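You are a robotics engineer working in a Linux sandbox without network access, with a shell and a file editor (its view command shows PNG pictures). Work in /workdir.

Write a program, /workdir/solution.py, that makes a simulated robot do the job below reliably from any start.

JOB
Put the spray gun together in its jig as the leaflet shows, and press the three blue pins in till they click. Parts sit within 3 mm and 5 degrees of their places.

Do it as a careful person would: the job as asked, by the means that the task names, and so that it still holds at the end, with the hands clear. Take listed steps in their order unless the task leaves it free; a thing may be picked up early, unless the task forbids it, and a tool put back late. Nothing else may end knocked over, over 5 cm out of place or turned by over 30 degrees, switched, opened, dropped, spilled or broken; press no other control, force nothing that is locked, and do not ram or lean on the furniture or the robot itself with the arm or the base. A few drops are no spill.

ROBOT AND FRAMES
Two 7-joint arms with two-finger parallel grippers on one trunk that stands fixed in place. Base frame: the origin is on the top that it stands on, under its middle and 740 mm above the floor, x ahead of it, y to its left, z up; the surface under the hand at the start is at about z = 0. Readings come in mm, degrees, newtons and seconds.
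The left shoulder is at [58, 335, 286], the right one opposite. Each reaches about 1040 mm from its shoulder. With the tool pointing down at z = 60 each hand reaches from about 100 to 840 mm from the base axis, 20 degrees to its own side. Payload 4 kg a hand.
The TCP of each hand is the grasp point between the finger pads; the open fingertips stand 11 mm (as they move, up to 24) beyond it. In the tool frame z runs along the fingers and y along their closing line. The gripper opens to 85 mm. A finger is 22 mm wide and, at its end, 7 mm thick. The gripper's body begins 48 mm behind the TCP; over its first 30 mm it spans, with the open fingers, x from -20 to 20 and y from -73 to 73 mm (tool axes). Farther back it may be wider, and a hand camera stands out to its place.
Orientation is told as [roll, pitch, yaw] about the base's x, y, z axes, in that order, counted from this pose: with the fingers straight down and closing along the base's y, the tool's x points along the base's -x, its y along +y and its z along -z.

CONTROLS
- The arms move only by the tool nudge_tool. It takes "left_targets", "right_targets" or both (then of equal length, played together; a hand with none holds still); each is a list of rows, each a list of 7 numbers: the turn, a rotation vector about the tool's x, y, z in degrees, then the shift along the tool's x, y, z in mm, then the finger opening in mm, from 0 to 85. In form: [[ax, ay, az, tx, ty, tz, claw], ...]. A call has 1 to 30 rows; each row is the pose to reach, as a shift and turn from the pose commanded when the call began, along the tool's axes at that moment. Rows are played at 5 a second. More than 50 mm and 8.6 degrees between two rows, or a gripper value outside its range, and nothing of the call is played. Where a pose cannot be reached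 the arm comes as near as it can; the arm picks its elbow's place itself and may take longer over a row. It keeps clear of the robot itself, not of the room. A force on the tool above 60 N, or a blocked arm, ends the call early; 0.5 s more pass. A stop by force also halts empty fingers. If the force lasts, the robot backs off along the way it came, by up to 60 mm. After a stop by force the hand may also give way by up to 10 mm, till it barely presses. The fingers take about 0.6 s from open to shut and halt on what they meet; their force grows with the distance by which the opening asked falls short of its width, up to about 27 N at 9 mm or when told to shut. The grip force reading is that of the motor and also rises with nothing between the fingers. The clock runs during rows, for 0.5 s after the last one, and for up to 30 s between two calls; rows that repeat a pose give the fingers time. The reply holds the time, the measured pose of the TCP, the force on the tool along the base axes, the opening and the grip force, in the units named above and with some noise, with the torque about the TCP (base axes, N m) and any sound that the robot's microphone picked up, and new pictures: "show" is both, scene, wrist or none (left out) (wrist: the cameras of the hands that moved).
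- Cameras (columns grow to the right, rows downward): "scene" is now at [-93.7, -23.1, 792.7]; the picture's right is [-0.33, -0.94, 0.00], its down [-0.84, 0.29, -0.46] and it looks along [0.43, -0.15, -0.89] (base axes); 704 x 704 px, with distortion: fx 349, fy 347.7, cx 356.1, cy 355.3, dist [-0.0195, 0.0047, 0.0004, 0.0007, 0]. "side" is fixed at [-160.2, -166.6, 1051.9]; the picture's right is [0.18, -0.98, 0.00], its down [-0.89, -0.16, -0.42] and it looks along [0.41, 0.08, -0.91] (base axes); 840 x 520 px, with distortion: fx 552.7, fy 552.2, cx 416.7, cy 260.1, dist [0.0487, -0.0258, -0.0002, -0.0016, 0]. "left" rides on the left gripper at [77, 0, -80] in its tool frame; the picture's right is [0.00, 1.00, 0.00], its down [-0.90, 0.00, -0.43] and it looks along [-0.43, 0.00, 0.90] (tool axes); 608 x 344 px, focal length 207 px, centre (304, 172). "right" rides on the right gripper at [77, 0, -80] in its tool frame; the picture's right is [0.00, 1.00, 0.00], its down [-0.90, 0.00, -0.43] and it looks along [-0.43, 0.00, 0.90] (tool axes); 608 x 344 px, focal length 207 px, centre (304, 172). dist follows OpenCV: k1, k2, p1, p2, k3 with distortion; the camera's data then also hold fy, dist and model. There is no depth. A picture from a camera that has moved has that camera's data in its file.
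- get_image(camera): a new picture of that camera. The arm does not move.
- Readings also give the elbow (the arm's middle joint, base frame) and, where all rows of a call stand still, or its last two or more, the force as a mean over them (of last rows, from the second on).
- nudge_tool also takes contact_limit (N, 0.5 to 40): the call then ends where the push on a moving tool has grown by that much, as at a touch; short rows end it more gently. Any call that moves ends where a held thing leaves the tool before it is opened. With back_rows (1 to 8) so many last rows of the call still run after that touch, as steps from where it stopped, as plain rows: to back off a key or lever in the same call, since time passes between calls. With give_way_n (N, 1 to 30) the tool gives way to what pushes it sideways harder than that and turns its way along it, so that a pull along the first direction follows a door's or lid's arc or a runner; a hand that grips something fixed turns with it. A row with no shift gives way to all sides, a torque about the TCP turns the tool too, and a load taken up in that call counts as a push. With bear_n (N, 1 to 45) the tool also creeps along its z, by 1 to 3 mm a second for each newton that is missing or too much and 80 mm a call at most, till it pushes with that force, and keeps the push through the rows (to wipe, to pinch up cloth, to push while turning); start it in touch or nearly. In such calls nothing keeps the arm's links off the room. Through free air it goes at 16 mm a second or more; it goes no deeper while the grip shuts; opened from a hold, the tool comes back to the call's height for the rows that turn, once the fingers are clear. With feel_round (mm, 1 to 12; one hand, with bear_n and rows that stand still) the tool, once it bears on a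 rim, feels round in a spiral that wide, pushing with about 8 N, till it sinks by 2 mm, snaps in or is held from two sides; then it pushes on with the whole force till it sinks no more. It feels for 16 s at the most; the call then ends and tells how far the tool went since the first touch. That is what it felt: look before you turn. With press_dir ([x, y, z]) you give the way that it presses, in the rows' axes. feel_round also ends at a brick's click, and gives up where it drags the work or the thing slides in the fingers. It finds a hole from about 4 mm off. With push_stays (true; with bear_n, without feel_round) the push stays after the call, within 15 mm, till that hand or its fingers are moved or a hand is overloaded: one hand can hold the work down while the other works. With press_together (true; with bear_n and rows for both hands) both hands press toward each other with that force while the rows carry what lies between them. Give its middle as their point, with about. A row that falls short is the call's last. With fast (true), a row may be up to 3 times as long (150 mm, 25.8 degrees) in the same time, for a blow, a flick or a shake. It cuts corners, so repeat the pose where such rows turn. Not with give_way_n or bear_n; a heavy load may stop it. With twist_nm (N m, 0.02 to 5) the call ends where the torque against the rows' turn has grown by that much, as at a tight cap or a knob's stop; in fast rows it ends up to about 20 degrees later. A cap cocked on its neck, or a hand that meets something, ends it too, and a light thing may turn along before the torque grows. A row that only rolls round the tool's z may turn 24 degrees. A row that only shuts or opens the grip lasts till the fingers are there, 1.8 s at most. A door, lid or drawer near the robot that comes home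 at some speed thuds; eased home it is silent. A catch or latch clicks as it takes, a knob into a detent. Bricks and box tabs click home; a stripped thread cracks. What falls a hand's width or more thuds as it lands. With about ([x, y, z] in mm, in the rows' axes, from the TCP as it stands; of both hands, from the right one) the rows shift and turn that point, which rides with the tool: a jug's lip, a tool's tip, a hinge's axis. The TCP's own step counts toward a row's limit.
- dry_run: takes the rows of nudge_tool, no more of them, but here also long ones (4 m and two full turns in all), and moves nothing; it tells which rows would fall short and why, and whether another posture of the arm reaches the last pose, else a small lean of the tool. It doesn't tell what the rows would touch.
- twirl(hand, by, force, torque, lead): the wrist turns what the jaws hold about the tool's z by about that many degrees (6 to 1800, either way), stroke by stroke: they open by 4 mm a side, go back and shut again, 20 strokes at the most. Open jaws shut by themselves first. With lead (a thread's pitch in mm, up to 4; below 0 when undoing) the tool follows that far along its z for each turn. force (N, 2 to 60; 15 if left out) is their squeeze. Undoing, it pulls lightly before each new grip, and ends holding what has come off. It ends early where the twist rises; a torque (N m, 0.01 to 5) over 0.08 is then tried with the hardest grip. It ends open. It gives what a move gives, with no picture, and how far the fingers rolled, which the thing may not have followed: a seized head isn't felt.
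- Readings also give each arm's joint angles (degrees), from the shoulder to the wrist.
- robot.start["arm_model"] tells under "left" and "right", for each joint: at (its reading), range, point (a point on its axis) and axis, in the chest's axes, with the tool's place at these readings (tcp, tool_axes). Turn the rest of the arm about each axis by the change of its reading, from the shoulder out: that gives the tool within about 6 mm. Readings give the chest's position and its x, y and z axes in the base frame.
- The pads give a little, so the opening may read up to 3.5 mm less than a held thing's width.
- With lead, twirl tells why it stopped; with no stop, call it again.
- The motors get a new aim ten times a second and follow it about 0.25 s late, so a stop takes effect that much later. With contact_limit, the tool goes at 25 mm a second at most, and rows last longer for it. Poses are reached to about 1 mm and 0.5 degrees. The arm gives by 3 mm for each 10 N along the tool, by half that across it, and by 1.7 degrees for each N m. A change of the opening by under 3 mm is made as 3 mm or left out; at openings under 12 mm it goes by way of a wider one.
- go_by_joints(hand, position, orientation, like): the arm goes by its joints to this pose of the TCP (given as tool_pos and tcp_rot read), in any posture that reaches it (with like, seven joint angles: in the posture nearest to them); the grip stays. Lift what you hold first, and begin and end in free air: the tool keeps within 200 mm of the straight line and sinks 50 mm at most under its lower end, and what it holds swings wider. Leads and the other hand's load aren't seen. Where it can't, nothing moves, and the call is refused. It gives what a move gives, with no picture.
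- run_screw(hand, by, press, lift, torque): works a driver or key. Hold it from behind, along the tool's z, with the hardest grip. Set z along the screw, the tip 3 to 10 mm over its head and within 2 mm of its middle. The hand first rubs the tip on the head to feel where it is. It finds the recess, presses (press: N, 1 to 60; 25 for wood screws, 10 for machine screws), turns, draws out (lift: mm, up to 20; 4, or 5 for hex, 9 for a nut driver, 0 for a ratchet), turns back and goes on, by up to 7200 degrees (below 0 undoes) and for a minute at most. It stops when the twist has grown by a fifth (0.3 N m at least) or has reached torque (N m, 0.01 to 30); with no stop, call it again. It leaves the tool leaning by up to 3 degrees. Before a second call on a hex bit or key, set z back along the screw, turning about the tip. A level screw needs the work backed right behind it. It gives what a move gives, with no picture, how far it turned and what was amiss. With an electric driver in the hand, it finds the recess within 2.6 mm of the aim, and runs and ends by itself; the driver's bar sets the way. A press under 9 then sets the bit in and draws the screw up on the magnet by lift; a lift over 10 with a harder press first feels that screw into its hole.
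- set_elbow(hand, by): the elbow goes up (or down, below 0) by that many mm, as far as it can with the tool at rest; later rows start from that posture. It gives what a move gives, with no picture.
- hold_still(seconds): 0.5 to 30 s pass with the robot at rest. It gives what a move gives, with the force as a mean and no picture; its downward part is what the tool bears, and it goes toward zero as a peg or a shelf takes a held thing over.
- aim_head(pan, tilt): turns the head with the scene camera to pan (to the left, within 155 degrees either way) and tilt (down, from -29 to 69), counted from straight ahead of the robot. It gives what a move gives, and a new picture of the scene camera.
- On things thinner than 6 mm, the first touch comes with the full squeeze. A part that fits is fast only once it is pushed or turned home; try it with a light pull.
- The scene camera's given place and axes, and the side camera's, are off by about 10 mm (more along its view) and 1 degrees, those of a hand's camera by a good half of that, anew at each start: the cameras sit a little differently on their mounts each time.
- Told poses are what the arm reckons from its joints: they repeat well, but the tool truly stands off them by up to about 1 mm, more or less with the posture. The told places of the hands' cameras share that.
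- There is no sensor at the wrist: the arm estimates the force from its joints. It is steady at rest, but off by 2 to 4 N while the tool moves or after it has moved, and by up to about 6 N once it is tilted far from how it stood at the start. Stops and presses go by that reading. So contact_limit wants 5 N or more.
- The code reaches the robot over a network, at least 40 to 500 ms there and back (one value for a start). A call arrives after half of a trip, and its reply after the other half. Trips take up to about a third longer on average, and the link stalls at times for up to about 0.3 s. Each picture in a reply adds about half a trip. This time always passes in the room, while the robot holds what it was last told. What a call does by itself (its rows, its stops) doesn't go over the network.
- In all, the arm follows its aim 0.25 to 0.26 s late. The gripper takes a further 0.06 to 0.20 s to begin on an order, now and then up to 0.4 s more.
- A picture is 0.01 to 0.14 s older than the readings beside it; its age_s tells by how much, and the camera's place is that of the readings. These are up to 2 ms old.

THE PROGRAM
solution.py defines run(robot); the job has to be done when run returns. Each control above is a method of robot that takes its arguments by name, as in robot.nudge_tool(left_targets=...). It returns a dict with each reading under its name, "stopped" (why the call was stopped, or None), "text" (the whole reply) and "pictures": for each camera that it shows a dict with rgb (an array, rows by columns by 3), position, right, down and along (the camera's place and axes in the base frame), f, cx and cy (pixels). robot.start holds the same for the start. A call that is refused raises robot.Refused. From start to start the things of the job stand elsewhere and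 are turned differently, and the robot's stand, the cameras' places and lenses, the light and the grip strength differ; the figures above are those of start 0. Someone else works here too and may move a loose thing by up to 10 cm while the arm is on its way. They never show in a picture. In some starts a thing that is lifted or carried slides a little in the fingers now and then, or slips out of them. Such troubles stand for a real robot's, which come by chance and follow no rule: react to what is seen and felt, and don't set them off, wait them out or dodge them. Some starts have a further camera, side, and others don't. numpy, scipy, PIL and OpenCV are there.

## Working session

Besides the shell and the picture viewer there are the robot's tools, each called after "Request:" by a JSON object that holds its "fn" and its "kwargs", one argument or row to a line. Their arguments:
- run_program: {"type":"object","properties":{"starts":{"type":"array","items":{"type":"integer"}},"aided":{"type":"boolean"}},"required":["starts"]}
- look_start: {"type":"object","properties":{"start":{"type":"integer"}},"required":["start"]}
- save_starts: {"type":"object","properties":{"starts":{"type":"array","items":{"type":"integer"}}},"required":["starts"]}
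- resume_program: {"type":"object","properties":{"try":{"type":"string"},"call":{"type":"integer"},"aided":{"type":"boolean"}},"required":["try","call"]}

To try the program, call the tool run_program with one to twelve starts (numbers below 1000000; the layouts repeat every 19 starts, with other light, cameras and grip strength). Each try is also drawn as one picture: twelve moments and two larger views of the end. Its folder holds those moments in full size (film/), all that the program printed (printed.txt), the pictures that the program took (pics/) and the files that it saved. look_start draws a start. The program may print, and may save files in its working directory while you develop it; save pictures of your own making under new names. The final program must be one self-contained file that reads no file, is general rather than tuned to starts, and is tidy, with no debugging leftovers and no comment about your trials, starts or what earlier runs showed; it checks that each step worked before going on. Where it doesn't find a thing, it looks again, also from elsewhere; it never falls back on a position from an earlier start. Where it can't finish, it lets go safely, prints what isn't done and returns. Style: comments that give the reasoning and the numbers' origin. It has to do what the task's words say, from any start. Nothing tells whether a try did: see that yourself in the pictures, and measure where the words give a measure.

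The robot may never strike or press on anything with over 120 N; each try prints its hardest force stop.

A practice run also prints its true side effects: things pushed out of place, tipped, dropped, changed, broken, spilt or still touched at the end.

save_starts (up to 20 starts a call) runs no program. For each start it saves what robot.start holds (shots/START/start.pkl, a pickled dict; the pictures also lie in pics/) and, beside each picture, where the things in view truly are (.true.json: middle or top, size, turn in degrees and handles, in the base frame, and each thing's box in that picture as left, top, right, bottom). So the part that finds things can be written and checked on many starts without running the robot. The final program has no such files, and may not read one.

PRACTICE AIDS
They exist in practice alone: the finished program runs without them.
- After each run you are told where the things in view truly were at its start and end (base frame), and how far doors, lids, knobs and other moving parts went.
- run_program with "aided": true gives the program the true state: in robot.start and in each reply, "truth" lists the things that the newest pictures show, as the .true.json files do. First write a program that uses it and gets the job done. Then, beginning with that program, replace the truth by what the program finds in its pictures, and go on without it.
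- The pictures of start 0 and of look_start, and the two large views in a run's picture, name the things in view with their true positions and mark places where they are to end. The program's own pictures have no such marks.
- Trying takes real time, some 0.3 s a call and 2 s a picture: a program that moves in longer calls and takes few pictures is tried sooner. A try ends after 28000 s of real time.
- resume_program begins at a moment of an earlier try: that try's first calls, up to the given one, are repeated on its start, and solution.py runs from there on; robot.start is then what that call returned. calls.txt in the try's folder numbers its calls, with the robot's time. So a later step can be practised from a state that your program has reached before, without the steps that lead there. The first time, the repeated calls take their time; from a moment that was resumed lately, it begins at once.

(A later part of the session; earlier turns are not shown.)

```bash
cd /workdir && cat src/i_find.py
```

```text
# ----------------------------------------------------------------------------
# Finding a part.
# ----------------------------------------------------------------------------

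SURE = 0.45  # a true fit has over half of its outline on edges, a false one under a quarter
# How far a fit may stray (x, y, z and the turns about them) for a part that lies flat, for a
# long one that may be propped on something, and for a small one that has fallen.
LEVEL, ASKEW, FALLEN = (4, 4, 0.2, 0.05, 0.05, 6), (4, 4, 5, 4, 4, 6), (4, 4, 3, 12, 12, 8)


def fit_part(part, views, place, sigma):
    """The part's fitted pose, and the share of its outline that lies on edges."""
    targets = []
    for view in views:
        pipes = view.mask(PIPES, place(np.zeros(len(sigma))), 1) if part is VALVE_PART else 0
        targets += [(view, shape, place, view.hidden | pipes) for shape in part.edges]
    x, counts, shares = fit(targets, sigma, (10,) * (part is VALVE_PART) + (7, 5, 3, 2, 2))
    return place(x), np.dot(counts, shares) / max(sum(counts), 20)


def fit_near(part, views, pose, sigma):
    """The same, for a part that may stray from this pose about its middle."""
    middle = carry(pose, part.shape.middle)
    return fit_part(part, views, lambda x: about(middle, x[:3], x[3:]) @ pose, sigma)


def fit_stub(view, pose):
    """Fit a pin that stands in a hole by the middle of the blue within 15 pixels of it.

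    Returns the pose, and how well the two patches then cover each other.
    """
    shown, level = 1 - view.hidden, carry(pose, STUB.middle)[2]
    for _ in range(4):
        own = view.mask(STUB, pose) * shown
        blob = view.colours[STUB.colour] * view.mask(STUB, pose, 15) * shown
        if min(own.sum(), blob.sum()) < 20:
            return pose, 0.0
        here, there = (view.on_plane(np.argwhere(mask)[:, ::-1], level).mean(0)
                       for mask in (own, blob))
        pose = shifted(pose, there - here)
    own = view.mask(STUB, pose) * shown
    return pose, (own * blob).sum() / np.maximum(own, blob).sum()


def fit_coil(view, pose):
    """Fit a lying spring by the ripple of light that its 6 turns make, 3.75 mm apart.

    Returns the pose, and how much of the light's change along it is that ripple (0 to 1).
    """
    windows, finds = np.lib.stride_tricks.sliding_window_view, []
    patch = box(np.arange(-18, 18, 0.375), np.arange(-10, 10, 0.5), (0,)).reshape(96, 40, 3)
    for yaw in range(-90, 90, 3):
        turned = pose @ flat(0, 0, yaw)
        axis = turned[:3, 0]
        facing = 4.7 * unit(np.cross(np.cross(axis, view.eye - pose[:3, 3]), axis))  # its lit side
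        pixels = view.project(carry(turned, patch) + facing)
        light = sample(view.rgb, pixels, cv2.INTER_CUBIC).mean(2)
        ripple = (light - cv2.blur(light, (1, 10))) * np.exp(2j * np.pi * patch[..., 0] / 3.75)
        ripple = windows(abs(windows(ripple, 60, 0).mean(2)), 18, 1).mean(2)  # over 22.5 x 9 mm
        i, j = np.unravel_index(ripple.argmax(), ripple.shape)
        best = np.s_[i:i + 60, j:j + 18]
        finds.append((ripple[i, j], turned @ frame(patch[best].mean((0, 1))),
                      np.sqrt(2) * ripple[i, j] / (light[best].std(0).mean() + 3)))
    return max(finds, key=lambda find: find[0])[1:]


def fit_ring(view, pose):
    """Find a spring on end by its top turn, which is lighter than its bore and what is round it.

    Returns the pose, and the share of the turn of which that is true, to the fourth power:
    the round end of a lever can come to three quarters.
    """
    shifts = box(range(-88, 89), range(-88, 89), (0,))
    rings = pose[:3, 3] + [lift(circle(0, 0, radius), 12.5) for radius in (4.5, 2.6, 6.4)]
    light = sample(view.rgb.mean(2), view.project(shifts[:, None, None] + rings), cv2.INTER_CUBIC)
    lead = light[:, 0] - np.maximum(light[:, 1] + 10, light[:, 2])
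    best = np.minimum(lead, 60).mean(1).argmax()
    return shifted(pose, shifts[best]), (lead[best] > 25).mean() ** 4


def fit_pin(part, views, pose):
    """Fit a lying pin.  It is level, or tipped by 11 degrees onto its point, or propped.

    One picture hardly tells which; one from behind and one from the side do.  The arm errs
    differently in each, so the last one alone then gives the place.
    """
    edge = np.array([9, 0, -5.75])  # of the head; it tips about this

    def tipped(tilt):
        return lambda x: (frame(carry(pose, edge) + x[:3], (yaw_of(pose) + x[3]) * UP)
                          @ frame(turn=(0, tilt + x[4], 0)) @ frame(-edge))

    if len(views) == 1:
        return fit_part(part, views, tipped(5.5), (4, 4, 0.2, 6, 3))
    seen, share = fit_part(part, views, tipped(5.5), (4, 4, 0.7, 6, 8))
    tilt = -np.degrees(np.arcsin(seen[2, 0]))
    if not -7 < tilt < 18:
        return seen, share
    return fit_part(part, views[-1:], tipped(11 * (tilt > 5.5)), (4, 4, 0.2, 6, 0.5))


def brass_poses(view):
    """Poses of the valve that put its block and its two nozzles on three blobs of brass.

    These also find it where it lies askew across the jig, whose white passes for steel.
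    """
    marks = np.array([(0, 0, 5)] + [carry(flat(*end), (9.7, 0, 0)) for end in TUBES])
    _, _, stats, centres = cv2.connectedComponentsWithStats(np.uint8(view.colours["yellow"]))
    for pixels in itertools.permutations(centres[1:][stats[1:, 4] > 40], 3):
        spots = view.on_plane(pixels, RIM)
        if (np.abs(cdist(spots, spots) - cdist(marks, marks)).max() < 30
                and np.cross(*(spots[1:] - spots[0]))[2] > 0):
            start = flat(*spots[0, :2], bearing_of(spots[0] - spots[1]), RIM)

            def misses(x):
                seen = view.project(carry(start @ frame(x[:3], x[3:]), marks))
                return np.r_[(seen - pixels).ravel(), x / (30, 30, 10, 6, 6, 20)]

            best = optimize.least_squares(misses, np.zeros(6))
            if best.cost < 12:  # five standard deviations
                yield start @ frame(best.x[:3], best.x[3:])


class Finder:
    """Searches the pictures for parts, and takes more pictures where it has to."""

    def __init__(self, station):
        self.station = station
        self.proof = None  # the picture in which a part was last spotted

    def ground(self, spot):
        """The height of what a small thing at this spot would lie on."""
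        def within(corners, pose):
            local = carry(inverse(pose), spot)[:2]
            return cv2.pointPolygonTest(np.float32(corners[:, :2]), local.tolist(), False) >= 0

        station = self.station
        if station.case is SHELL and any(PLAN.mask(part.shape, station.jig @ place)[cells(spot)]
                                         for part, place in station.fitted.items()):
            return LEVER
        if within(OUTLINE, station.jig) and not within(WINDOW, station.jig):
            return TOP if station.case is GUN else BED if within(POCKET, station.jig) else FLOOR
        for shape, pose in [(PLATE, station.jig), *station.slabs.items()]:
            if within(cv2.convexHull(np.float32(shape.corners[:, :2]))[:, 0], pose):
                return shape.top(np.eye(4))
        return 0

    def locate(self, part, views, pose):
        """The pose of a part that rests at about this one, and how well it fits the pictures."""
        view = views[-1]
        if part is SPRING_PART:  # only the first picture is from straight above, as its fits want
            if part.stands(pose):
                return fit_ring(views[0], pose)
            seen, share = fit_coil(view, pose)
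            return (seen, share) if len(views) == 1 else (pose, share * (apart(seen, pose)[0] < 6))
        if part.shape is PIN and not part.stands(pose):
            return fit_pin(part, views, pose)
        level, sigma = fit_near(part, [view], pose, LEVEL), ASKEW
        if part is CATCH_PART and any(map(self.ground, carry(pose, CATCH.corners[::3]))):
            sigma = FALLEN
        elif part.shape.size < 100:
            return level  # there is nothing to prop it up, or its tilt wouldn't show
        # One picture leaves the height open, so a second is searched along its line of sight.
        ray = unit(carry(pose, part.shape.middle) - views[0].eye)
        askew, share = max((fit_near(part, views, shifted(pose, far * ray), sigma)
                            for far in (0, -12, 12)[:2 * len(views) - 1]), key=lambda find: find[1])
        # A wide thing that isn't on the bench itself is likely to be propped on something.
        propped = part.shape.size > 150 and pose[2, 3] > part.rests[0][2, 3] + 2
        if share < level[1] + (-0.05 if propped else 0.12):
            return level
        return fit_near(part, [view], askew, LEVEL)  # the arm errs differently in each picture

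    def sightings(self, part, views):
        """Rough poses of the part on the bench, the likeliest first.

        The spring is a mere speck from afar, so the block that it is kept on stands for it.
        """
        shape, rest = (BLOCK, np.eye(4)) if part is SPRING_PART else (part.shape, part.rests[0])
        finds = [find for view in views for find in search(view, shape, rest)]
        for score, pose in sorted(finds, key=lambda find: -find[0])[:4]:
            if score > 0.33 and self.station.jig_distance(carry(pose, shape.middle)) > 0:
                if shape is BLOCK:
                    self.station.note_slab(BLOCK, pose)
                    pose = pose @ lying(20) @ part.rests[0]
                yield pose

    def forget(self, part, pose):
        """The old pictures no longer count where the part would be at this pose."""
        for view in self.station.overviews:
            margin = 2 + int(12 * view.f[0] / np.linalg.norm(view.eye - pose[:3, 3]))  # 12 mm
            view.hidden |= view.mask(part.shape, pose, margin)

    def bears(self, part, level, spot):
        """Whether the part can lie on this level there: a long one may lie across the jig."""
        if part.shape.size < 100:
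            return level == self.ground(spot)
        return level == 0 or (level in (FLOOR, RIM, TOP)
                              and self.station.jig_distance(spot) < part.shape.size / 3)

    def candidates(self, part, view, near, close):
        """(merit, pose) of each good fit of the part, on any of its sides and on any level.

        The usual side, the bench and the place where it is expected are the more likely.
        """
        levels = (0, SEAT, FLOOR, BED, RIM, LEVER, TOP)
        for rest, level in itertools.product(part.rests, levels):
            def wanted(spot):
                return close(spot) and self.bears(part, level, spot)

            if part is SPRING_PART and part.stands(rest):
                rough = [fit_ring(view, flat(*near[:2], 0, level) @ rest)[::-1]]
            else:  # a pin on its head is a mere dot from above: it counts only on the open bench
                backdrop = "bench" if part.stands(rest) else None
                rough = search(view, part.shape, lying(level) @ rest, backdrop, wanted)[:3]
            for score, pose in rough:
                middle = carry(pose, part.shape.middle)
                # The leaflet shows the parts too, but with no bench round them.
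                around = view.colours["bench"][view.mask(part.shape, pose, 12) > 0]
                if score > 0.3 and wanted(middle) and (level or around.sum() > 100):
                    pose, share = self.locate(part, [view], pose)
                    doubt = (np.linalg.norm(middle - near) + level * (part.shape.size > 100)) / 200
                    if share > SURE:
                        yield score + share - doubt - 0.15 * (rest is not part.rests[0]), pose

    def spot(self, part, view, near):
        """The part's pose in a close picture, or None if it isn't anywhere near that point."""
        station = self.station
        pins = [(station.jig @ place)[:3, 3] for done, place in station.fitted.items()
                if done.shape is PIN]

        def close(spot):
            """A part may have been moved by 100 mm; a pin that is already in isn't meant."""
            return (np.linalg.norm((spot - near)[:2]) < 140 + part.shape.size / 2
                    and all(np.linalg.norm((spot - pin)[:2]) > 14 for pin in pins))

        if part is SPRING_PART:
            for score, pose in search(view, BLOCK, np.eye(4), None, close)[:1]:
                if score > 0.5:
                    station.note_slab(BLOCK, pose)
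        finds = list(self.candidates(part, view, near, close))
        on_post = station.jig @ part.places[0]
        if part in (CATCH_PART, TRIGGER_PART) and close(on_post[:3, 3]):
            for turn in (0, -20, 20):  # a post through a lever spoils the image of its colour
                pose, share = fit_near(part, [view], on_post @ flat(0, 0, turn), LEVEL)
                if share > 0.7:
                    finds.append((2 * share, pose))
        if part is VALVE_PART and not finds:
            fits = [fit_near(part, [view], pose, ASKEW) for pose in brass_poses(view)]
            finds = [(share, pose) for pose, share in fits if share > SURE]
        if not finds:
            return None
        pose, self.proof = max(finds, key=lambda find: find[0])[1], view
        station.take_in(view, radius=1.2 * view.eye[2], without=view.mask(part.shape, pose, 3))
        return pose

    def guesses(self, part, last):
        """Poses near which the part may be, in the order in which they are worth a look."""
        station = self.station
        if last is not None:
            yield last
        yield from self.sightings(part, station.overviews)
        for arm in station.arms:
            if arm not in station.parked:
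                station.park(arm)
        for aim in HEAD_AIMS[:3]:
            yield from self.sightings(part, [station.overview(aim)])
        yield part.lying_at(station.jig[:3, 3])
        # At last the hands look over the bench, from the jig outward; the kit is laid out near it.
        # A picture spans a good 200 mm each way.
        spots = box(np.arange(50, 900, 190), np.arange(-700, 701, 200), (0,))
        for spot in sorted(spots, key=station.jig_distance):
            on_bench = distance_to(station.bench.bare)[cells(spot)] < 120
            if on_bench and station.jig_distance(spot) < 420:
                yield part.lying_at(spot)
```

```bash
cd /workdir && cat src/e_room.py src/d_body.py
```

```text
# ----------------------------------------------------------------------------
# What is in the way: a map of the bench, and heights over it.
# ----------------------------------------------------------------------------

LOOSE = 22.0  # no loose part is higher; one may have been put anywhere
CASTING = 60.0  # the height of the pump's manifold, which belongs to another job
PUMP = 110.0  # that of the pump with its studs
CELL = 2.0
CORNER = np.array([-220.0, -860.0])  # the map spans both arms' reach
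GRID = box(np.arange(CORNER[0], 1100, CELL), np.arange(CORNER[1], 860, CELL), (0,))
GRID = GRID.reshape(660, 860, 3)
# A camera so far up that its pixels are the map's cells.
PLAN = Camera(frame((0, 0, 1e5), 180 * unit([1, 1, 0])), 1e5 / CELL, -CORNER[::-1] / CELL,
              np.array(GRID.shape[1::-1]))


def cells(points, size=CELL):
    """The map's rows and columns under these points."""
    index = np.round((np.asarray(points)[..., :2] - CORNER) / size).astype(int)
    last = np.array(GRID.shape[:2]) * CELL // size - 1
    return tuple(np.moveaxis(np.clip(index, 0, last.astype(int)), -1, 0))


def distance_to(chosen):
    return CELL * cv2.distanceTransform(np.uint8(~chosen), cv2.DIST_L2, 5)


class Bench:
    """Which cells have been seen, which were green when last seen, and which ever were.

    A picture also shows as taken the cells that lie behind a thing.  So only cells that
    were never green can hold something tall; on the others a loose part may lie.
    """

    def __init__(self):
        self.seen, self.bare, self.low = np.zeros((3, *GRID.shape[:2]), bool)

    def take_in(self, view, radius=np.inf, without=None):
        """Enter a picture, within radius of its camera; without masks a thing to leave out."""
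        green = view.colours["bench"]
        if without is not None:
            green = np.maximum(green, without)
        near = np.linalg.norm(GRID[..., :2] - view.eye[:2], axis=2) < radius
        window = np.ix_(near.any(1), near.any(0))
        pixels, seen = view.seen(GRID[window])
        bare = cv2.medianBlur(np.uint8(sample(green, pixels) > 0.5), 3) > 0
        # The robot's mask is rough: what isn't green just beside it may be the robot too.
        beside = sample(cv2.dilate(view.hidden, np.ones((41, 41))), pixels) > 0
        seen &= near[window] & (bare | ~beside)
        self.bare[window] = np.where(seen, bare, self.bare[window])
        self.low[window] |= seen & bare
        self.seen[window] |= seen

    def heights(self, jig, slabs):
        """The greatest likely height of each cell; slabs holds (shape, pose) of known things."""
        known = np.any([PLAN.mask(shape, pose, 12) for shape, pose in slabs], 0)
        low = known | (morph(self.low, cv2.MORPH_OPEN, 7) > 0)  # a print has green specks
        inward = distance_to(low)
        # Cells never seen take after the nearest seen one.
        tall = distance_to(morph(self.seen & ~self.low & ~low, cv2.MORPH_OPEN, 5) > 0) < inward

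        # A thing is taken to be as high as a loose part at its edge, and to rise from there by
        # 2.1 in 1, as a leaflet on its stand does, to a little above the leaflet's 265 mm.  What
        # is over 100 mm wide rises from its front edge alone: a leaflet's sides are sheer.
        wide = cv2.morphologyEx(np.uint8(tall), cv2.MORPH_OPEN, np.ones((51, 51)))
        solid, depth = wide.copy(), np.zeros_like(inward)
        for step in range(4, 128, 4):
            shift = np.c_[np.eye(2), step / CELL * jig[1::-1, 1]]
            solid &= cv2.warpAffine(wide, shift, wide.shape[::-1], flags=cv2.INTER_NEAREST)
            depth += 4 * solid
        taken = self.seen & ~self.bare
        slope = np.minimum(LOOSE + 2.1 * np.maximum(inward, depth), 280)
        heights = np.where(tall, slope, LOOSE * taken)
        specks = tall * cv2.dilate(heights * ~self.bare, np.ones((9, 9)))
        heights = np.where(self.bare, specks, heights)

        # What is narrower, but wider than a loose part's 34 mm, is a casting with lugs.
        bulky = (morph(taken & ~known, cv2.MORPH_OPEN, 17) > 0) & (distance_to(wide > 0) > 60)
        casting = distance_to(taken & (distance_to(bulky) < 40)) < 6
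        # What is well out of sight may hold the pump, unless it is the robot's stand that hides it.
        unseen = (distance_to(self.seen | known) > 12) & (np.linalg.norm(GRID, axis=2) > 130)
        heights = np.max([heights, CASTING * casting, PUMP * unseen], 0)
        for shape, pose in slabs:
            heights[PLAN.mask(shape, pose) > 0] = shape.top(pose)

        # A wall may stand where the bench ends, or else just behind the leaflets' stands.
        across, behind = np.moveaxis((GRID[..., :2] - jig[:2, 3]) @ jig[:2, :2], -1, 0)
        heights[behind > min(np.quantile(behind[low & (abs(across) < 700)], 0.995), 360)] = 2000
        return cv2.dilate(np.float32(heights), np.ones((3, 3)))  # a cell to spare


class Room:
    """Heights over the bench, and balls round the parts of the robot that stand still."""

    def __init__(self, heights, balls):
        self.balls, self.close = balls, heights
        self.wide = cv2.dilate(heights, np.ones((11, 11)))  # with 10 mm beside and 8 mm above
        self.wide[self.wide > 0] += 8
        # The lowest place for the middle of a link 55 mm in radius, on a 10 mm grid.
        square = 55.0 ** 2 - ((10 * np.mgrid[-5:6, -5:6]) ** 2).sum(0)
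        self.under_links = ndimage.grey_dilation(
            self.close[::5, ::5], footprint=square > 0, structure=np.sqrt(np.abs(square)))

    def off_robot(self, points):
        """Each point's distance from the nearest ball."""
        gaps = cdist(points[..., :3].reshape(-1, 3), self.balls[:, :3]) - self.balls[:, 3]
        return gaps.min(1).reshape(points.shape[:-1])

    def rub(self, points):
        """About the number of points inside things, plus a little for those near them.

        A loose part may be brushed aside, so points above it count fivefold.  Above the
        jig, where the map is least sure, a near miss counts for a good deal too.
        """
        where, z, off = cells(points), points[..., 2], self.off_robot(points)
        inside, near = (np.clip(np.maximum(heights[where] - z, margin - off), 0, 6) / 6
                        for heights, margin in ((self.close, 4), (self.wide, 16)))
        return ((inside + near * np.where(z > 50, 0.08, 0.01)) * np.where(z > 30, 5, 1)).sum(-1)

    def headroom(self, balls):
        """The least clearance in each row of balls."""
        return np.minimum(balls[..., 2] - self.under_links[cells(balls, 10)],
                          self.off_robot(balls) - balls[..., 3] - 8).min(-1)


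# ----------------------------------------------------------------------------
# The robot's body: the gripper's shape, and the arm's kinematics.
# ----------------------------------------------------------------------------

LENS = frame((77, 0, -80), (0, -25.5, 0)) @ flat(0, 0, 90)  # the hand camera, as it is told
# Balls (x, y, z, radius) round the stand's foot, its bracket and its pole, which leans back.
STAND = np.array([(0, 0, 20, 45), (35, 0, 75, 34)]
                 + [(-0.25 * z, 0, 70 + z, 26) for z in range(0, 560, 25)], float)
# The robot keeps its links about 25 mm off the pole, and finds no way round behind it.
KEEP_OFF = np.vstack([STAND + np.outer(6 + STAND[:, 2] / 25, (0, 0, 0, 1)),
                      [(-200, 0, z, 100) for z in range(60, 480, 95)]])


def tip_beyond(opening):
    """How far the fingertips stand beyond the TCP: from 11 mm open to 24 mm shut."""
    return 24 - 13 * (max(opening, 0) / 85) ** 2.3


FROM_TIPS = frame((0, 0, -tip_beyond(0)))  # the tool, in the frame of its shut fingertips


def fingers(opening):
    """The pads (22 x 7 x 37.5 mm) and the links behind them, in the tool frame."""
    half, tip = max(opening, 0) / 2, tip_beyond(opening)
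    pieces = []
    for side in (1, -1):
        pieces.append(box((-11, 11), side * (half + np.array([0, 7])), (tip - 37.5, tip)))
        pieces.append(box((-10, 10), side * (half + np.array([3, 12])), (tip - 37.5, tip - 9)))
        pieces.append(np.vstack([
            box((-14, 14), side * (half + np.array([0, 15])), (tip - 37.5,)),
            box((-20, 20), side * np.array([0, min(half + 52, 73)]), (-78,)),
            box((-20, 20), side * np.array([half / 2, min(half + 45, 73)]), (-48,))]))
    return Shape(pieces)


@functools.lru_cache
def hand_points(opening):
    """Points on the skin of the fingers, the gripper's body and the camera, in the tool frame."""
    def cage(xs, ys, zs, step):
        axes = [np.linspace(a, b, int(abs(b - a) / step) + 2) for a, b in (xs, ys, zs)]
        return box(*axes)

    half, tip = opening / 2, tip_beyond(opening)
    camera = cage((45, 95), (-50, 50), (-110, -70), 22)
    points = [camera, cage((-32, 32), (-32, 32), (-85, -85), 22)]
    for side in (1, -1):
        pad, body = side * (half + np.array([0, 7])), side * min(half + 48, 73)
        links = np.linspace((14, side * (half + 15), tip - 37.5), (20, body, -48), 4)
        points += [cage((-11, 11), pad, (tip, tip), 4),
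                   cage((-11, 11), pad, (tip - 30, tip - 10), 12),
                   *(cage((-x, x), (y, y), (z, z), 15) for x, y, z in links),
                   cage((-20, 20), (0, body), (-78, -48), 31)]
    return np.unique(np.vstack(points), axis=0)


def tip_points(opening):
    """The fingertips' share of these points, for a hand that is at least half shut."""
    points = hand_points(opening)
    return points[points[:, 2] > 15]


# The open hand, with the way that its fingertips take as they close.
SWEEP = np.vstack([hand_points(85), tip_points(60)[::2], tip_points(35)[::2]])


def balls_shape(balls):
    """Rows of (x, y, z, radius) as a Shape."""
    rays = box(*[(-1, 0, 1)] * 3)
    return Shape([ball[:3] + ball[3] * unit(rays) for ball in balls])


class Chain:
    """An arm as a ball joint, an elbow and a ball joint; good to about 10 mm.

    Its seven joints turn about z, y, z, y, z, y, z; the signs are those of arm_model's axes.
    """

    SIGNS = {"left": [-1, 1, 1, 1, 1, 1, 1], "right": [1, 1, -1, 1, -1, 1, -1]}
    SWIVELS = np.radians(np.arange(-80, 81, 10))  # of the elbow, from its highest place

    def __init__(self, start, side):
        model = start["arm_model"][side]
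        points = np.array(model["point"] + [model["tcp"]]) + start["chest position"]
        self.shoulder = np.array([*points[0, :2], points[1, 2]])
        self.links = np.linalg.norm(np.diff(points[1::2], axis=0), axis=1)
        self.low, self.high = np.array(model["range"]).T
        self.signs = np.array(self.SIGNS[side])
        self.column = np.array([(*self.shoulder[:2], z, 52) for z in range(20, 300, 45)])

    def forward(self, joints):
        """For rows of joint angles: the tool's poses, and balls round the moving links."""
        angles = np.atleast_2d(joints) * self.signs
        upper = Rotation.from_euler("ZYZ", angles[:, :3], degrees=True)
        lower = upper * Rotation.from_euler("Y", angles[:, 3:4], degrees=True)
        hand = lower * Rotation.from_euler("ZYZ", angles[:, 4:] + [0, 0, 180], degrees=True)
        at, balls = np.tile(self.shoulder, (len(angles), 1)), []
        # Balls of each link's radius stand so far along it; the last 110 mm are the gripper's.
        for link, length, spots, radius in zip(
                (upper, lower, hand), self.links,
                (np.arange(0, 1, 0.125), np.arange(0, 1, 0.15), np.arange(0, 0.65, 0.16)),
                (52, 48, 42)):
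            step = link.apply(UP) * length
            balls += [np.c_[at + share * step, np.full(len(at), radius)] for share in spots]
            at = at + step
        poses = np.tile(np.eye(4), (len(at), 1, 1))
        poses[:, :3, :3], poses[:, :3, 3] = hand.as_matrix(), at
        return poses, np.stack(balls, 1)

    def postures(self, pose):
        """The joint angles that give this pose, for each swivel; none if it is too far."""
        upper, lower, hand = self.links
        span = pose[:3, 3] - hand * pose[:3, 2] - self.shoulder
        length = np.linalg.norm(span)
        bend = (length ** 2 - upper ** 2 - lower ** 2) / (2 * upper * lower)
        if abs(bend) >= 1:
            return np.zeros((0, 7))
        along = span / length
        above = unit(UP - along * along[2])
        foot = (upper ** 2 - lower ** 2 + length ** 2) / (2 * length)
        elbows = foot * along + np.sqrt(upper ** 2 - foot ** 2) * (
            np.outer(np.cos(self.SWIVELS), above)
            + np.outer(np.sin(self.SWIVELS), np.cross(along, above)))
        hinge = unit(np.cross(elbows, span))
        first, second = (np.stack([np.cross(hinge, z), hinge, z], 2)
                         for z in (unit(elbows), unit(span - elbows)))

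        def euler(m):
            return [np.arctan2(m[:, 1, 2], m[:, 0, 2]), np.arccos(np.clip(m[:, 2, 2], -1, 1)),
                    np.arctan2(m[:, 2, 1], -m[:, 2, 0])]

        wrist = second.transpose(0, 2, 1) @ (pose[:3, :3] * [-1, -1, 1])
        angles = [*euler(first), np.full(len(elbows), np.arccos(bend)), *euler(wrist)]
        return np.degrees(angles).T * self.signs

    def body(self, joints):
        """Balls round the whole arm, with its gripper and camera."""
        (pose,), (balls,) = self.forward(joints)
        hand = np.array([(0, 35, -60, 45), (0, -35, -60, 45), (0, 35, -10, 35), (0, -35, -10, 35),
                         (65, 25, -95, 40), (65, -25, -95, 40)], float)
        return np.vstack([self.column, balls, np.c_[carry(pose, hand[:, :3]), hand[:, 3]]])
```

```bash
cd /workdir && cat src/f_arm.py
```

```text
# ----------------------------------------------------------------------------
# Moving an arm.
# ----------------------------------------------------------------------------

JUMP = 60  # degrees; no joint turns that far between two neighbouring poses of a smooth path


class Mishap(Exception):
    """A step didn't go as meant; it can be tried again."""

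    weight = 1  # how many of a part's tries it uses up


class Missing(Mishap):
    """A search of the whole bench has come to nothing."""

    weight = 4


class Refusal(Mishap):
    """A move can't be made, or not to its end, though nothing was touched."""


def tool_pose(place, yaw, lean=0.0):
    """The tool pointing down, its camera toward yaw; lean tips the fingers toward that side."""
    return flat(*place[:2], yaw + 180, place[2]) @ frame(turn=(0, lean, 0)) @ DOWN


def heading_and_lean(pose):
    """The tool's turn, split into a turn about the upright and a tilt before it."""
    x, y, z, w = Rotation.from_matrix((pose @ DOWN)[:3, :3]).as_quat()
    heading = np.degrees(2 * np.arctan2(z, w))
    return heading, turn_of(flat(0, 0, -heading) @ pose @ DOWN)


class Arm:
    """One arm with its hand and camera."""

    def __init__(self, station, side):
        self.station, self.side = station, side
        self.chain = Chain(station.reply, side)
        self.aim, self.opening = self.pose, 85.0  # as last commanded
        self.mount = None  # the camera's true place in its told one, once it is measured
        self.load = None  # (shape, pose in the tool frame) of what the hand holds

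    def reading(self, name):
        return np.array(self.station.reply[f"{self.side}_{name}"], float)

    @property
    def pose(self):
        turn = Rotation.from_euler("xyz", self.reading("tcp_rot"), degrees=True)
        return frame(self.reading("tool_pos"), turn.as_rotvec(degrees=True)) @ DOWN

    @property
    def joints(self):
        return self.reading("joint angles")

    @property
    def gap(self):
        return float(self.reading("finger_gap"))

    def skin(self):
        """Points round the hand and its load, in the tool frame."""
        points = hand_points(5 * round(self.gap / 5))
        if self.load:
            shape, held = self.load
            points = np.vstack([points, carry(held, shape.corners[::3])])
        return points

    def strain(self, joints, room):
        """A cost for each posture: near a joint's end, a singular point or an obstacle.

        It sets in about 20 degrees or 25 mm before these.  A high elbow is preferred.
        """
        if not len(joints):
            return np.zeros(0)
        slack = np.minimum(joints - self.chain.low, self.chain.high - joints)
        slack[:, 3] = np.minimum(slack[:, 3] + 3, joints[:, 3] - 18)  # a straight elbow is weak
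        balls = self.chain.forward(joints)[1]
        headroom = room.headroom(balls[:, 3:])  # the first three balls are the shoulder's own
        sunk = (self.chain.shoulder[2] + self.chain.links[0] - balls[:, 8, 2]) / 200
        cost = ((np.maximum(22 - slack, 0) / 9) ** 2).sum(1) + sunk ** 2
        cost += (np.maximum(18 - np.abs(joints[:, [1, 5]]), 0) / 12).sum(1) ** 2
        cost += np.maximum(25 - headroom, 0) / 12
        return np.where((slack.min(1) > 5) & (headroom > 0), cost, np.inf)

    def cost(self, pose, room, points, above=0):
        """How bad the best way is to stand in this pose; points are the hand's skin.

        What is lower than the level above doesn't count as an obstacle.
        """
        rub = room.rub(np.maximum(carry(pose, points), (-np.inf, -np.inf, above)))
        if rub > 20:  # about a whole fingertip
            return np.inf
        return 2 * rub + self.strain(self.chain.postures(pose), room).min(initial=np.inf)

    def paths(self, goal, room):
        """Rows of poses from here to the goal, the low and straight ones first.

        The others bend round the shoulder, or away from what stands behind the jig.  The
        tool turns the short way, or as the joints would take it, or the long way; or it
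        does all of its turning at one end.
        """
        start, shoulder = self.pose, complex(*self.chain.shoulder[:2])
        (heading, lean), (last_heading, last_lean) = map(heading_and_lean, (start, goal))
        a, b = (complex(*pose[:2, 3]) - shoulder for pose in (start, goal))
        back = complex(*self.station.jig[:2, 1])
        ways = [lambda t: a + (b - a) * t, lambda t: a * (b / a) ** t,
                lambda t: a + (b - a) * t - 90 * np.sqrt(4 * t * (1 - t)) * back]

        def shares(angle):  # steps of 45 mm and 18 degrees are well under the hand's own size
            return np.linspace(0, 1, int(max(abs(b - a) / 45, angle / 18, 2)) + 2)

        def turning(turn):
            tilt = last_lean - lean
            return np.array([flat(0, 0, heading + t * turn) @ frame(turn=lean + t * tilt) @ DOWN
                             for t in shares(max(abs(turn), np.linalg.norm(tilt)))])

        short = (last_heading - heading + 180) % 360 - 180
        turns = [turning(short), turning(short - np.copysign(360, short))]
        rows = list(itertools.product(turns, ways))
        for row in turns:
            first, last = np.repeat(row[[0, -1], None], len(row), 1)
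            rows += [(np.vstack([row, last]), lambda t: ways[0](np.maximum(2 * t - 1, 0))),
                     (np.vstack([first, row]), lambda t: ways[0](np.minimum(2 * t, 1)))]
        ends = self.chain.postures(goal)
        if len(ends):
            change = ends - self.joints
            change = change[np.argmin(self.strain(ends, room) + abs(change).max(1) / 100)]
            swung = self.chain.forward(self.joints + np.outer(shares(abs(change).max()), change))[0]
            rows[3:3] = [(swung, ways[0]), (swung, None)]
        for rise, (row, way) in itertools.product((0, 50, 130, 240), rows):
            row, t = row.copy(), np.linspace(0, 1, len(row))
            if way:
                row[:, 0, 3], row[:, 1, 3] = (shoulder + way(t)).real, (shoulder + way(t)).imag
            row[:, 2, 3] = start[2, 3] + t * (goal[2, 3] - start[2, 3]) + rise
            steps = np.linspace(0, rise, 1 + round(rise / 48))
            yield np.array([shifted(start, z * UP) for z in steps] + list(row[1:-1])
                           + [shifted(goal, z * UP) for z in steps[::-1]])

    def thread(self, poses, room):
        """The cheapest unbroken row of postures through the poses (Viterbi), and its cost."""
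        layers, choices, total = [self.joints[None]], [], np.zeros(1)
        for k, pose in enumerate(poses[1:], 2):
            postures = self.chain.postures(pose)
            if not len(postures):
                return None, np.inf
            jump = np.abs(postures[:, None] - layers[-1]).max(2)
            step = total + (jump / 40) ** 2 + 60 * (jump > JUMP)
            weight = 2.0 if k == len(poses) else 0.15  # the hand works at the end
            total = step.min(1) + weight * self.strain(postures, room)
            layers.append(postures)
            choices.append(step.argmin(1))
        picks = [total.argmin()]
        for choice in choices[::-1]:
            picks.insert(0, choice[picks[0]])
        return [layer[k] for layer, k in zip(layers, picks)], total.min()

    def swing(self, start, first, last, room, rubs):
        """Whether the straight way between two postures is as free as one with these rubs.

        start is the tool's pose in the first of them.
        """
        shares = np.linspace(0, 1, 4 + int(np.abs(last - first).max() / 5))[:, None]
        poses, balls = self.chain.forward(first + shares * (last - first))
        poses[:, :3, 3] += (1 - shares) * (start[:3, 3] - poses[0, :3, 3])
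        places = poses[:, :3, 3]
        ends = places[[0, -1], 2]
        # go_by_joints would make a detour of its own for a wide or a deep swing, and a
        # load is kept low so that it can't fall far.
        stray = np.linalg.norm(places - places[0] - shares * (places[-1] - places[0]), axis=1)
        if (stray.max() > 130 or places[:, 2].min() < ends.min() - 25
                or (self.load and places[:, 2].max() > ends.max() + 25)
                or room.headroom(balls[1:, 3:]).min() < -15):
            return False
        skin = self.skin()
        own = np.array([room.rub(carry(pose, skin)) for pose in poses])
        return own.max() < rubs.max() + 0.1 and own.mean() < rubs.mean() + 0.03

    def hop(self, pose, posture):
        """One move by the joints; tells whether the robot took the order."""
        turn = Rotation.from_matrix((pose @ DOWN)[:3, :3])
        try:
            self.station.call("go_by_joints", hand=self.side, position=pose[:3, 3].tolist(),
                              orientation=turn.as_euler("xyz", degrees=True).tolist(),
                              like=posture.tolist())
        except Refusal:
            return False
        self.arrive(pose)
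        try:
            self.check(pose, 8)
        finally:
            if self.station.reply["stopped"]:  # it may have met what the map lacks: rise off that
                self.nudge((shifted(self.aim, 50 * UP), self.opening, 12))
        return True

    def route(self, goal, room):
        """The best of the paths: its poses, its postures, and how much the hand rubs in each."""
        skin, routes = self.skin(), []
        for order, poses in enumerate(self.paths(goal, room)):
            rubs = np.array([room.rub(carry(pose, skin)) for pose in poses])
            extra = rubs.max() - max(rubs[0], rubs[-1]) + rubs[1:-1].mean()
            postures, cost = self.thread(poses, room) if extra < 3 + rubs[0] else (None, np.inf)
            if cost == np.inf:
                continue
            # Where a joint has to unwind, the hand swings off the path.  Unless that swing
            # is known to be free, it is the last choice, and only high over the bench.
            for k, (a, b) in enumerate(itertools.pairwise(postures)):
                pair = slice(k, k + 2)
                if np.abs(b - a).max() > JUMP and not self.swing(poses[k], a, b, room, rubs[pair]):
                    cost += 100 if poses[pair, 2, 3].min() > 230 else np.inf
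            routes.append((cost + 40 * extra + 0.4 * order, poses, postures, rubs))
            if cost < 25 and extra < 0.05:
                break
        cost, *best = min(routes, key=lambda route: route[0], default=[np.inf])
        if cost == np.inf:
            raise Refusal("the arm finds no free way")
        return best

    def follow(self, room, poses, postures, rubs):
        """Go along a route, in as few joint moves as keep clear of the room."""
        here = 0
        while here < len(poses) - 1:
            for k in range(len(poses) - 1, here, -1):
                free = k == here + 1 or self.swing(self.pose, self.joints, postures[k], room,
                                                   rubs[here:k + 1])
                if free and self.hop(poses[k], postures[k]):
                    break
            else:
                self.glide(poses[k])
            here = k

    def travel(self, goal):
        """Go through free air to the goal; failing that, by way of an upright pose over it."""
        room = self.station.room(self, passing=True)
        try:
            self.follow(room, *self.route(goal, room))
        except Refusal:
            with contextlib.suppress(Refusal):
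                upright = flat(*goal[:2, 3], heading_and_lean(goal)[0], goal[2, 3] + 80) @ DOWN
                self.follow(room, *self.route(upright, room))
            self.follow(room, *self.route(goal, room))

    def check(self, goal, within):
        """Raise if the last move was stopped, or didn't end within so many mm of its goal."""
        if self.station.reply["stopped"]:
            raise Mishap(self.station.reply["stopped"].split(";")[0])
        if apart(self.pose, goal)[0] > within:
            raise Refusal("a move fell short")

    def nudge(self, *legs, **options):
        """Go along straight legs, each (goal, opening, mm a row); tells what stopped the move."""
        rows, last = [], self.aim
        for goal, opening, stride in legs:
            step, claw = inverse(last) @ goal, float(np.clip(opening, 0, 85))
            distance, angle = apart(last, goal)
            # A row may turn by 8.6 degrees at the most.
            for share in np.linspace(0, 1, int(max(distance / stride, angle / 6)) + 2)[1:]:
                row = inverse(self.aim) @ last @ frame(share * step[:3, 3], share * turn_of(step))
                rows.append([*turn_of(row).tolist(), *row[:3, 3].tolist(), claw])
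            last, self.opening = goal, opening
        rows.append(rows[-1])  # the arm follows its aim about one row late
        reply = self.station.call("nudge_tool", **{self.side + "_targets": rows}, **options)
        self.arrive(last)
        return reply["stopped"]

    def arrive(self, goal):
        """Rows count from the commanded pose: the goal, unless the arm ended elsewhere."""
        missed = self.station.reply["stopped"] or apart(self.pose, goal)[0] > 3
        self.aim = self.pose if missed else goal

    def glide(self, goal, opening=None, stride=25):
        """A short straight move that should meet nothing."""
        self.nudge((goal, self.opening if opening is None else opening, stride))
        self.check(goal, 4)

    def set_fingers(self, opening):
        self.nudge((self.aim, opening, 1))
```

```bash
cd /workdir && cat src/h_station.py; cat dev/env.py dev/lg.py dev/show.py
```

```text
# ----------------------------------------------------------------------------
# The workplace: looking, and what is known of it.
# ----------------------------------------------------------------------------

JIG = Shape([box((-107, 107), (-103, 103), (0, TOP))])
HEAD_AIMS = [(0, 60), (-40, 55), (40, 55), (0, 35)]  # pan, tilt; a picture spans 90 degrees


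class Station:
    """The robot, the last reply from it, and what its cameras have shown."""

    def __init__(self, robot):
        self.robot, self.reply = robot, robot.start
        self.gains = {name: colour_gains(robot.start["pictures"][name])
                      for name in ("scene", "left", "right")}
        self.arms = [Arm(self, "right"), Arm(self, "left")]
        self.bench = Bench()
        self.scene_mount = np.eye(4)
        self.plate = None  # the pose of the jig's plate, which is bolted down
        self.jig = None  # that of the gun's frame on it, as the last picture showed it
        self.fitted = {}  # part: its pose in the jig's frame, for the parts that are in place
        self.slabs = {}  # shape: pose, of the wide low things that are known
        self.overviews = []  # pictures of much of the bench, the newest first
        self.heights = None
        self.parked = set()

    @property
    def case(self):
        """The shape in the jig: the shell, or the gun once its cover is on."""
        return GUN if COVER_PART in self.fitted else SHELL

    def call(self, control, **arguments):
        """Give an order.  A reply leaves out the readings that can't have changed."""
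        try:
            self.reply = {**self.reply, "heard": None, **getattr(self.robot, control)(**arguments)}
        except self.robot.Refused as why:
            raise Refusal(f"{control} was refused: {why}") from None
        return self.reply

    def room(self, arm, passing=False):
        """The obstacles for this arm; the other one counts unless it is yet to be parked.

        A passing hand keeps above the whole jig, and above a loose part wherever that may lie.
        """
        if self.heights is None:
            self.heights = self.bench.heights(self.jig, [*self.slabs.items(), (PLATE, self.jig)])
        heights = np.maximum(self.heights, LOOSE * passing)
        for shape, place in ([(shape, np.eye(4)) for shape in ([JIG] if passing else RELIEF)]
                             + [(part.shape, place) for part, place in self.fitted.items()]):
            top = np.float32(shape.top(place))
            heights = np.maximum(heights, top * PLAN.mask(shape, self.jig @ place))
        balls = [other.chain.column if other is arm or self.parked == {arm}
                 else other.chain.body(other.joints) for other in self.arms]
        return Room(heights, np.vstack([KEEP_OFF, *balls]))

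    def jig_distance(self, spot):
        """How far outside the jig's plate the spot is."""
        return (np.abs(carry(inverse(self.jig), spot)[:2]) - PLATE.corners.max(0)[:2]).max()

    def take_in(self, view, **how):
        self.bench.take_in(view, **how)
        self.heights = None

    def note_slab(self, shape, pose):
        self.slabs[shape], self.heights = pose, None

    def view(self, arm=None):
        """A new picture from the arm's camera or else the head's, with the robot masked."""
        name = arm.side if arm else "scene"
        picture = self.call("get_image", camera=name)["pictures"][name]
        # A hand camera's place is reckoned from the tool's, since it is the tool that is aimed.
        pose = (told_pose(picture) @ self.scene_mount if not arm
                else arm.pose @ LENS @ (np.eye(4) if arm.mount is None else arm.mount))
        view = View(picture, pose, self.gains[name])
        # Of its own arm, a hand's camera can see only the first 20 balls, up to the wrist.
        balls = [other.chain.body(other.joints)[:20 if other is arm else None]
                 for other in self.arms]
        view.hidden = view.mask(balls_shape(np.vstack([STAND, *balls]) + [0, 0, 0, 5]), np.eye(4))
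        if arm:
            view.hidden |= view.mask(fingers(arm.gap), arm.pose, 2)
        return view

    def view_from(self, arm, pose):
        """A picture with the tool in this pose, and the fingers out of the way."""
        arm.travel(pose)
        if arm.opening < 85:
            arm.set_fingers(85)
        return self.view(arm)

    def overview(self, aim=None):
        """A picture from the head's camera, which is entered in the map and kept."""
        if aim:
            self.call("aim_head", pan=aim[0], tilt=aim[1])
        view = self.view()
        self.take_in(view)
        self.overviews.insert(0, view)
        return view

    def survey(self):
        """Find the jig with the head's camera, and map the bench.

        In open view the shell scores over 0.5, and its pictures on the leaflet about 0.4.
        """
        for least in (0.48, 0.41):
            if any(self.search_jig(self.overview(aim), least) for aim in HEAD_AIMS):
                return
            for arm in self.arms:  # they may hide it: swing them 30 degrees out, over the leaflets
                high, shoulder = shifted(arm.pose, (340 - arm.pose[2, 3]) * UP), arm.chain.shoulder
                bearing = bearing_of(high[:3, 3] - shoulder)
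                aside = about(shoulder, 0, (np.copysign(30, shoulder[1]) - bearing) * UP) @ high
                arm.nudge((high, 85, 40), (aside, 85, 40))
        raise Mishap("the jig isn't to be seen")

    def search_jig(self, view, least, wanted=lambda spot: True):
        """Look for the dark shell on its white plate; tells whether it scored well enough."""
        for score, pose in search(view, SHELL, np.eye(4), "white", wanted)[:1]:
            if score > least:
                x, _, _ = fit([(view, SHELL, lambda x: pose @ flat(*x), view.hidden)],
                              (8, 8, 4), (14, 10, 7, 4, 2.5, 2))
                self.jig = pose @ flat(*x)
                return True
        return False

    def see_jig(self, view, hidden=0):
        """Correct the jig's pose by a close picture, so that the arm's own error drops out.

        That error, up to 1 mm, shifts the plate and the shell alike; the shell has another
        1 mm of play.  The plate is fitted first, so that the search for the shell's edges
        can be short: a shadow's edge may lie close by.
        """
        hidden = view.hidden | hidden
        for part, place in self.fitted.items():
            if part is not COVER_PART:
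                hidden |= view.mask(part.shape, self.jig @ place, 4)
        plate, covered = self.plate, hidden | view.mask(self.case, self.plate, 2)
        targets = [(view, PLATE, lambda x: plate @ flat(*x[:4]), covered),
                   (view, self.case, lambda x: plate @ flat(*x[:4]) @ flat(*x[4:]), hidden)]
        sigma = (1.5, 1.5, 0.7, 0.7, 0.5, 0.5, 0.3, 0.5)  # x, y, yaw and z of each
        plate = plate @ flat(*fit(targets[:1], sigma[:4], (4, 2.5, 2))[0])
        x, counts, shares = fit(targets, sigma, (2.5, 2, 1.5))
        if np.dot(counts, shares) > max(60, sum(counts) / 2):  # else too little of it shows
            self.jig = plate @ flat(*x[:4]) @ flat(*x[4:7])

    def park(self, arm):
        """Put the hand high up on its own side, as far out as the room allows."""
        room, outward = self.room(arm), np.sign(arm.chain.shoulder[1])
        options = []
        for bearing, turn in itertools.product(range(-20, 80, 10), (180, 90, -90)):
            spot = carry(flat(*arm.chain.shoulder[:2], outward * bearing), (330, 0, 340))
            pose = tool_pose(spot, outward * bearing + turn)
            options.append((arm.cost(pose, room, arm.skin()) - bearing / 25
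                            + apart(pose, arm.pose)[1] / 200, pose))
        arm.travel(min(options, key=lambda option: option[0])[1])
        self.parked.add(arm)

    def use(self, arm):
        """Clear the other arm away, and see that this one's camera is measured."""
        for other in self.arms:
            if other is not arm and other not in self.parked:
                self.park(other)
                if arm.mount is None:
                    self.overview()  # of what that arm has hidden so far
        self.parked.discard(arm)
        if arm.mount is None:
            self.calibrate(arm)
            self.overview()  # of what this one has hidden

    def lookout(self, arm, spot, distance, room, unlike=(), aside=0):
        """The (cost, pose) from which the arm best looks at the spot, unlike some earlier poses.

        The spot is to show aside mm to the right of the picture's middle.  With a lean of 25
        degrees the camera looks straight down.
        """
        options = []
        for yaw, lean, far in itertools.product(range(0, 360, 30), range(-20, 60, 15), (1, 1.35)):
            pose = tool_pose((0, 0, 0), yaw, lean)
            lens = pose @ LENS
            sight = spot - np.outer(np.linspace(70 / distance, far, 12),
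                                    lens[:3, :3] @ (aside, 0, distance))
            pose = shifted(pose, sight[-1] - lens[:3, 3])
            alike = sum(max(100 - apart(pose, other)[1], 0) / 12 for other in unlike)
            cost = (abs(lean - 25) / 12 + 5 * (far - 1) + apart(pose, arm.pose)[1] / 120 + alike
                    + 2 * room.rub(sight))
            options.append((cost, pose))
        best = (np.inf, None)
        for cost, pose in sorted(options, key=lambda option: option[0]):
            if cost > best[0]:
                break
            cost += arm.cost(pose, room, hand_points(85))
            if cost < best[0]:
                best = (cost, pose)
        return best

    def look(self, arm, spot, distance, **how):
        """A picture of the spot from about this distance."""
        _, pose = self.lookout(arm, spot, distance, self.room(arm, passing=True), **how)
        if pose is None:
            raise Mishap("the hand can't get to look there")
        return self.view_from(arm, pose)

    def calibrate(self, arm):
        """Measure how the hand's camera sits on its mount, from four looks at the jig.

        Only one mount makes the jig stand still while the hand turns, tilts and shifts over it.
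        """
        told, poses, views = self.jig, [], []
        first = self.plate is None
        for distance, aside in ((260, 0), (200, 90), (190, -90), (200, 0)):
            views.append(self.look(arm, self.jig[:3, 3], distance, unlike=poses, aside=aside))
            poses.append(arm.pose)
            if first and len(views) == 1:  # the head's camera may have misplaced it by 30 mm
                self.search_jig(views[0], 0.2, lambda spot: self.jig_distance(spot) < 0)
        jig = shifted(self.jig, -self.jig[2, 3] * UP)

        def place(k, shape):
            # The unknowns: the mount, the plate, the shell's play on the plate, and the
            # arm's own error in each posture.
            def moved(x):
                error = x[12 + 6 * k:18 + 6 * k]
                true = views[k].pose @ frame(x[:3], x[3:6]) @ frame(error[:3], error[3:])
                return (views[k].pose @ inverse(true) @ jig @ flat(*x[6:9])
                        @ flat(*(shape is not PLATE) * x[9:12]))
            return moved

        # The camera is told to about 6 mm and 0.7 degrees, and the tool to within 1 mm.
        sigma = [6] * 3 + [0.7] * 3 + [8, 8, 1.5] + [1, 1, 0.5] + ([0.4] * 3 + [0.08] * 3) * 4
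        x, counts, shares = fit([(view, shape, place(k, shape), view.hidden)
                                 for k, view in enumerate(views) for shape in (self.case, PLATE)],
                                sigma, (16, 12, 9, 6, 4, 2.5, 2, 2))
        if np.average(shares, weights=counts) < 0.5:
            raise Mishap("the camera can't be measured against the jig")
        arm.mount, self.plate = frame(x[:3], x[3:6]), jig @ flat(*x[6:9])
        self.jig = self.plate @ flat(*x[9:12])
        if first:
            # The head's camera is off by as much as it misplaced the jig.
            seen_from = self.overviews[0].pose
            self.scene_mount = inverse(seen_from) @ shifted(seen_from, (self.jig - told)[:3, 3])
            self.bench = Bench()
            for view in self.overviews:
                view.pose = view.pose @ self.scene_mount
                self.take_in(view)
        for view in views:
            view.pose = view.pose @ arm.mount
            self.take_in(view, radius=1.3 * view.eye[2])
        self.overviews += views
import os,sys,glob,json,time; sys.path.insert(0,'dev')
from vw import *
for _f in sorted(glob.glob('src/*.py')): exec(compile(open(_f).read(),_f,'exec'))
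np.set_printoptions(suppress=True,linewidth=220,precision=2)
_b=load('tmp/bundle.pkl'); M0=frame(_b['mean'][:3],_b['mean'][3:])
D3='runs/003_start0/';D5='runs/005_start0/'
def draw(view,items,s=4,pad=12,g=.6,whole=False):
    pts=[view.project(carry(p,outline(view,sh,p,1.5)[0])) for sh,p in items]; A=np.vstack(pts)
    if not len(A): return np.zeros((10,10,3),np.uint8)
    lo=np.maximum(A.min(0)-pad,0).astype(int); hi=np.minimum(A.max(0)+pad,view.size).astype(int)
    if whole: lo,hi=np.array([0,0]),view.size
    im=gam(cv2.resize(np.uint8(np.clip(view.rgb[lo[1]:hi[1],lo[0]:hi[0],::-1],0,255)),None,fx=s,fy=s,interpolation=cv2.INTER_CUBIC),g)
    for P,c in zip(pts,[(255,0,255),(0,255,255),(255,255,0),(0,255,0),(0,0,255)]*3):
        for u in (P-lo+.5)*s-.5: cv2.circle(im,(int(round(u[0])),int(round(u[1]))),1 if s>3.5 else 0,c,-1)
    return im
def true_pose(t):
    n=t['name']; c=t['centre']; P=flat(c[0],c[1],t['yaw'])
    off={'safety catch':(7.4,-12.7,0,0),'trigger':(1.2,52,0,0),'gun valve':(60.4,84.7,0,9.5),'push pin':(-13.4,0,0,6),'trigger spring':(0,0,0,25.5)}.get(n,(0,0,0,0))
    return P@flat(*off)
NAMES={'safety catch':CATCH,'trigger':TRIGGER,'gun valve':VALVE,'push pin':PIN,'gun cover':COVER,'gun shell':SHELL,'parts block':BLOCK}
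def getview(run,n):
    d=load(f'{run}/v{n:03d}.pkl'); v=View(d['picture'],d['pose'],d['gains']); v.number=n; v.hidden=d['hidden']; v.d=d; return v
def rundir(k):
    k=str(k).split('_'); return sorted(glob.glob(f'runs/{int(k[0]):03d}_start'+(k[1] if len(k)>1 else '*')))[0]
import gzip,pickle,collections
def gett(run,n): return pickle.load(gzip.open(f'{run}/t{n:03d}.pkl.gz'))
def mapim(h,s=1):
    im=cv2.applyColorMap(np.uint8(np.clip(np.sqrt(np.float32(h)/300)*255,0,255)),cv2.COLORMAP_TURBO); im[h==0]=(40,40,40)
    im=np.ascontiguousarray(im[::-1,::-1])
    for x in range(0,1000,200):
        for y in range(-800,801,200):
            r,c=cells(np.array([x,y,0.])); cv2.drawMarker(im,(int(859-c),int(659-r)),(255,255,255),cv2.MARKER_CROSS,5 if x or y else 15)
    return im[100:620]
# lg.py RUN from to [min share]: compact log between two call numbers
import sys,re,glob
k=sys.argv[1].split('_'); run=sorted(glob.glob(f'/workdir/runs/{int(k[0]):03d}_start'+(k[1] if len(k)>1 else '*')))[0]
a,b=int(sys.argv[2]),int(sys.argv[3]); least=float(sys.argv[4]) if len(sys.argv)>4 else 0.42; n=0
for l in open(run+'/log.txt'):
    m=re.match(r'\s+#(\d+) ',l)
    if m: n=int(m[1])
    m=re.match(r'\s+(fit|blob) v(\d+)',l)
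    if m: n=int(m[2])
    if a<=n<=b:
        if l.startswith('    fit') and ('PLATE' in l or float(l.split()[-1].split('/')[0])<least): continue
        print(re.sub(r'\s+',' ',l.strip()).replace('-0,','0,').replace('-0)','0)')[:140])
# show.py RUN  vN[:scale] ... : pictures with the last fit of each shape drawn in; "c" suffix crops
exec(open('dev/env.py').read())
run=rundir(sys.argv[1]); fits=load(run+"/fits.pkl"); ims=[]
for a in sys.argv[2:]:
    c=a.endswith('c'); a=a.rstrip('c'); n,s=(a.split(':')+['1.5'])[:2]; n=int(n); v=getview(run,n); items={}
    for F in fits:
        for k,name,pose in F:
            if k==n and name in globals() and not(c and name in('SHELL','PLATE','GUN')): items[name]=(globals()[name],pose)
    if items: im=draw(v,list(items.values()),float(s),pad=25,whole=not c)
    else: im=gam(cv2.resize(np.uint8(np.clip(v.rgb[...,::-1],0,255)),None,fx=float(s),fy=float(s),interpolation=cv2.INTER_CUBIC),.6)
    if not c:
        cs,_=cv2.findContours(cv2.resize(v.hidden,im.shape[1::-1],interpolation=cv2.INTER_NEAREST),cv2.RETR_LIST,cv2.CHAIN_APPROX_SIMPLE); cv2.drawContours(im,cs,-1,(0,140,255),1)
    if v.d['tool'] is not None: im=np.ascontiguousarray(im[::-1,::-1])
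    cv2.putText(im,str(n),(4,16),0,.6,(0,0,255),2); ims.append(im)
mont(ims,max(1,min(len(ims),1900//max(i.shape[1] for i in ims))),'tmp/a.png')
```

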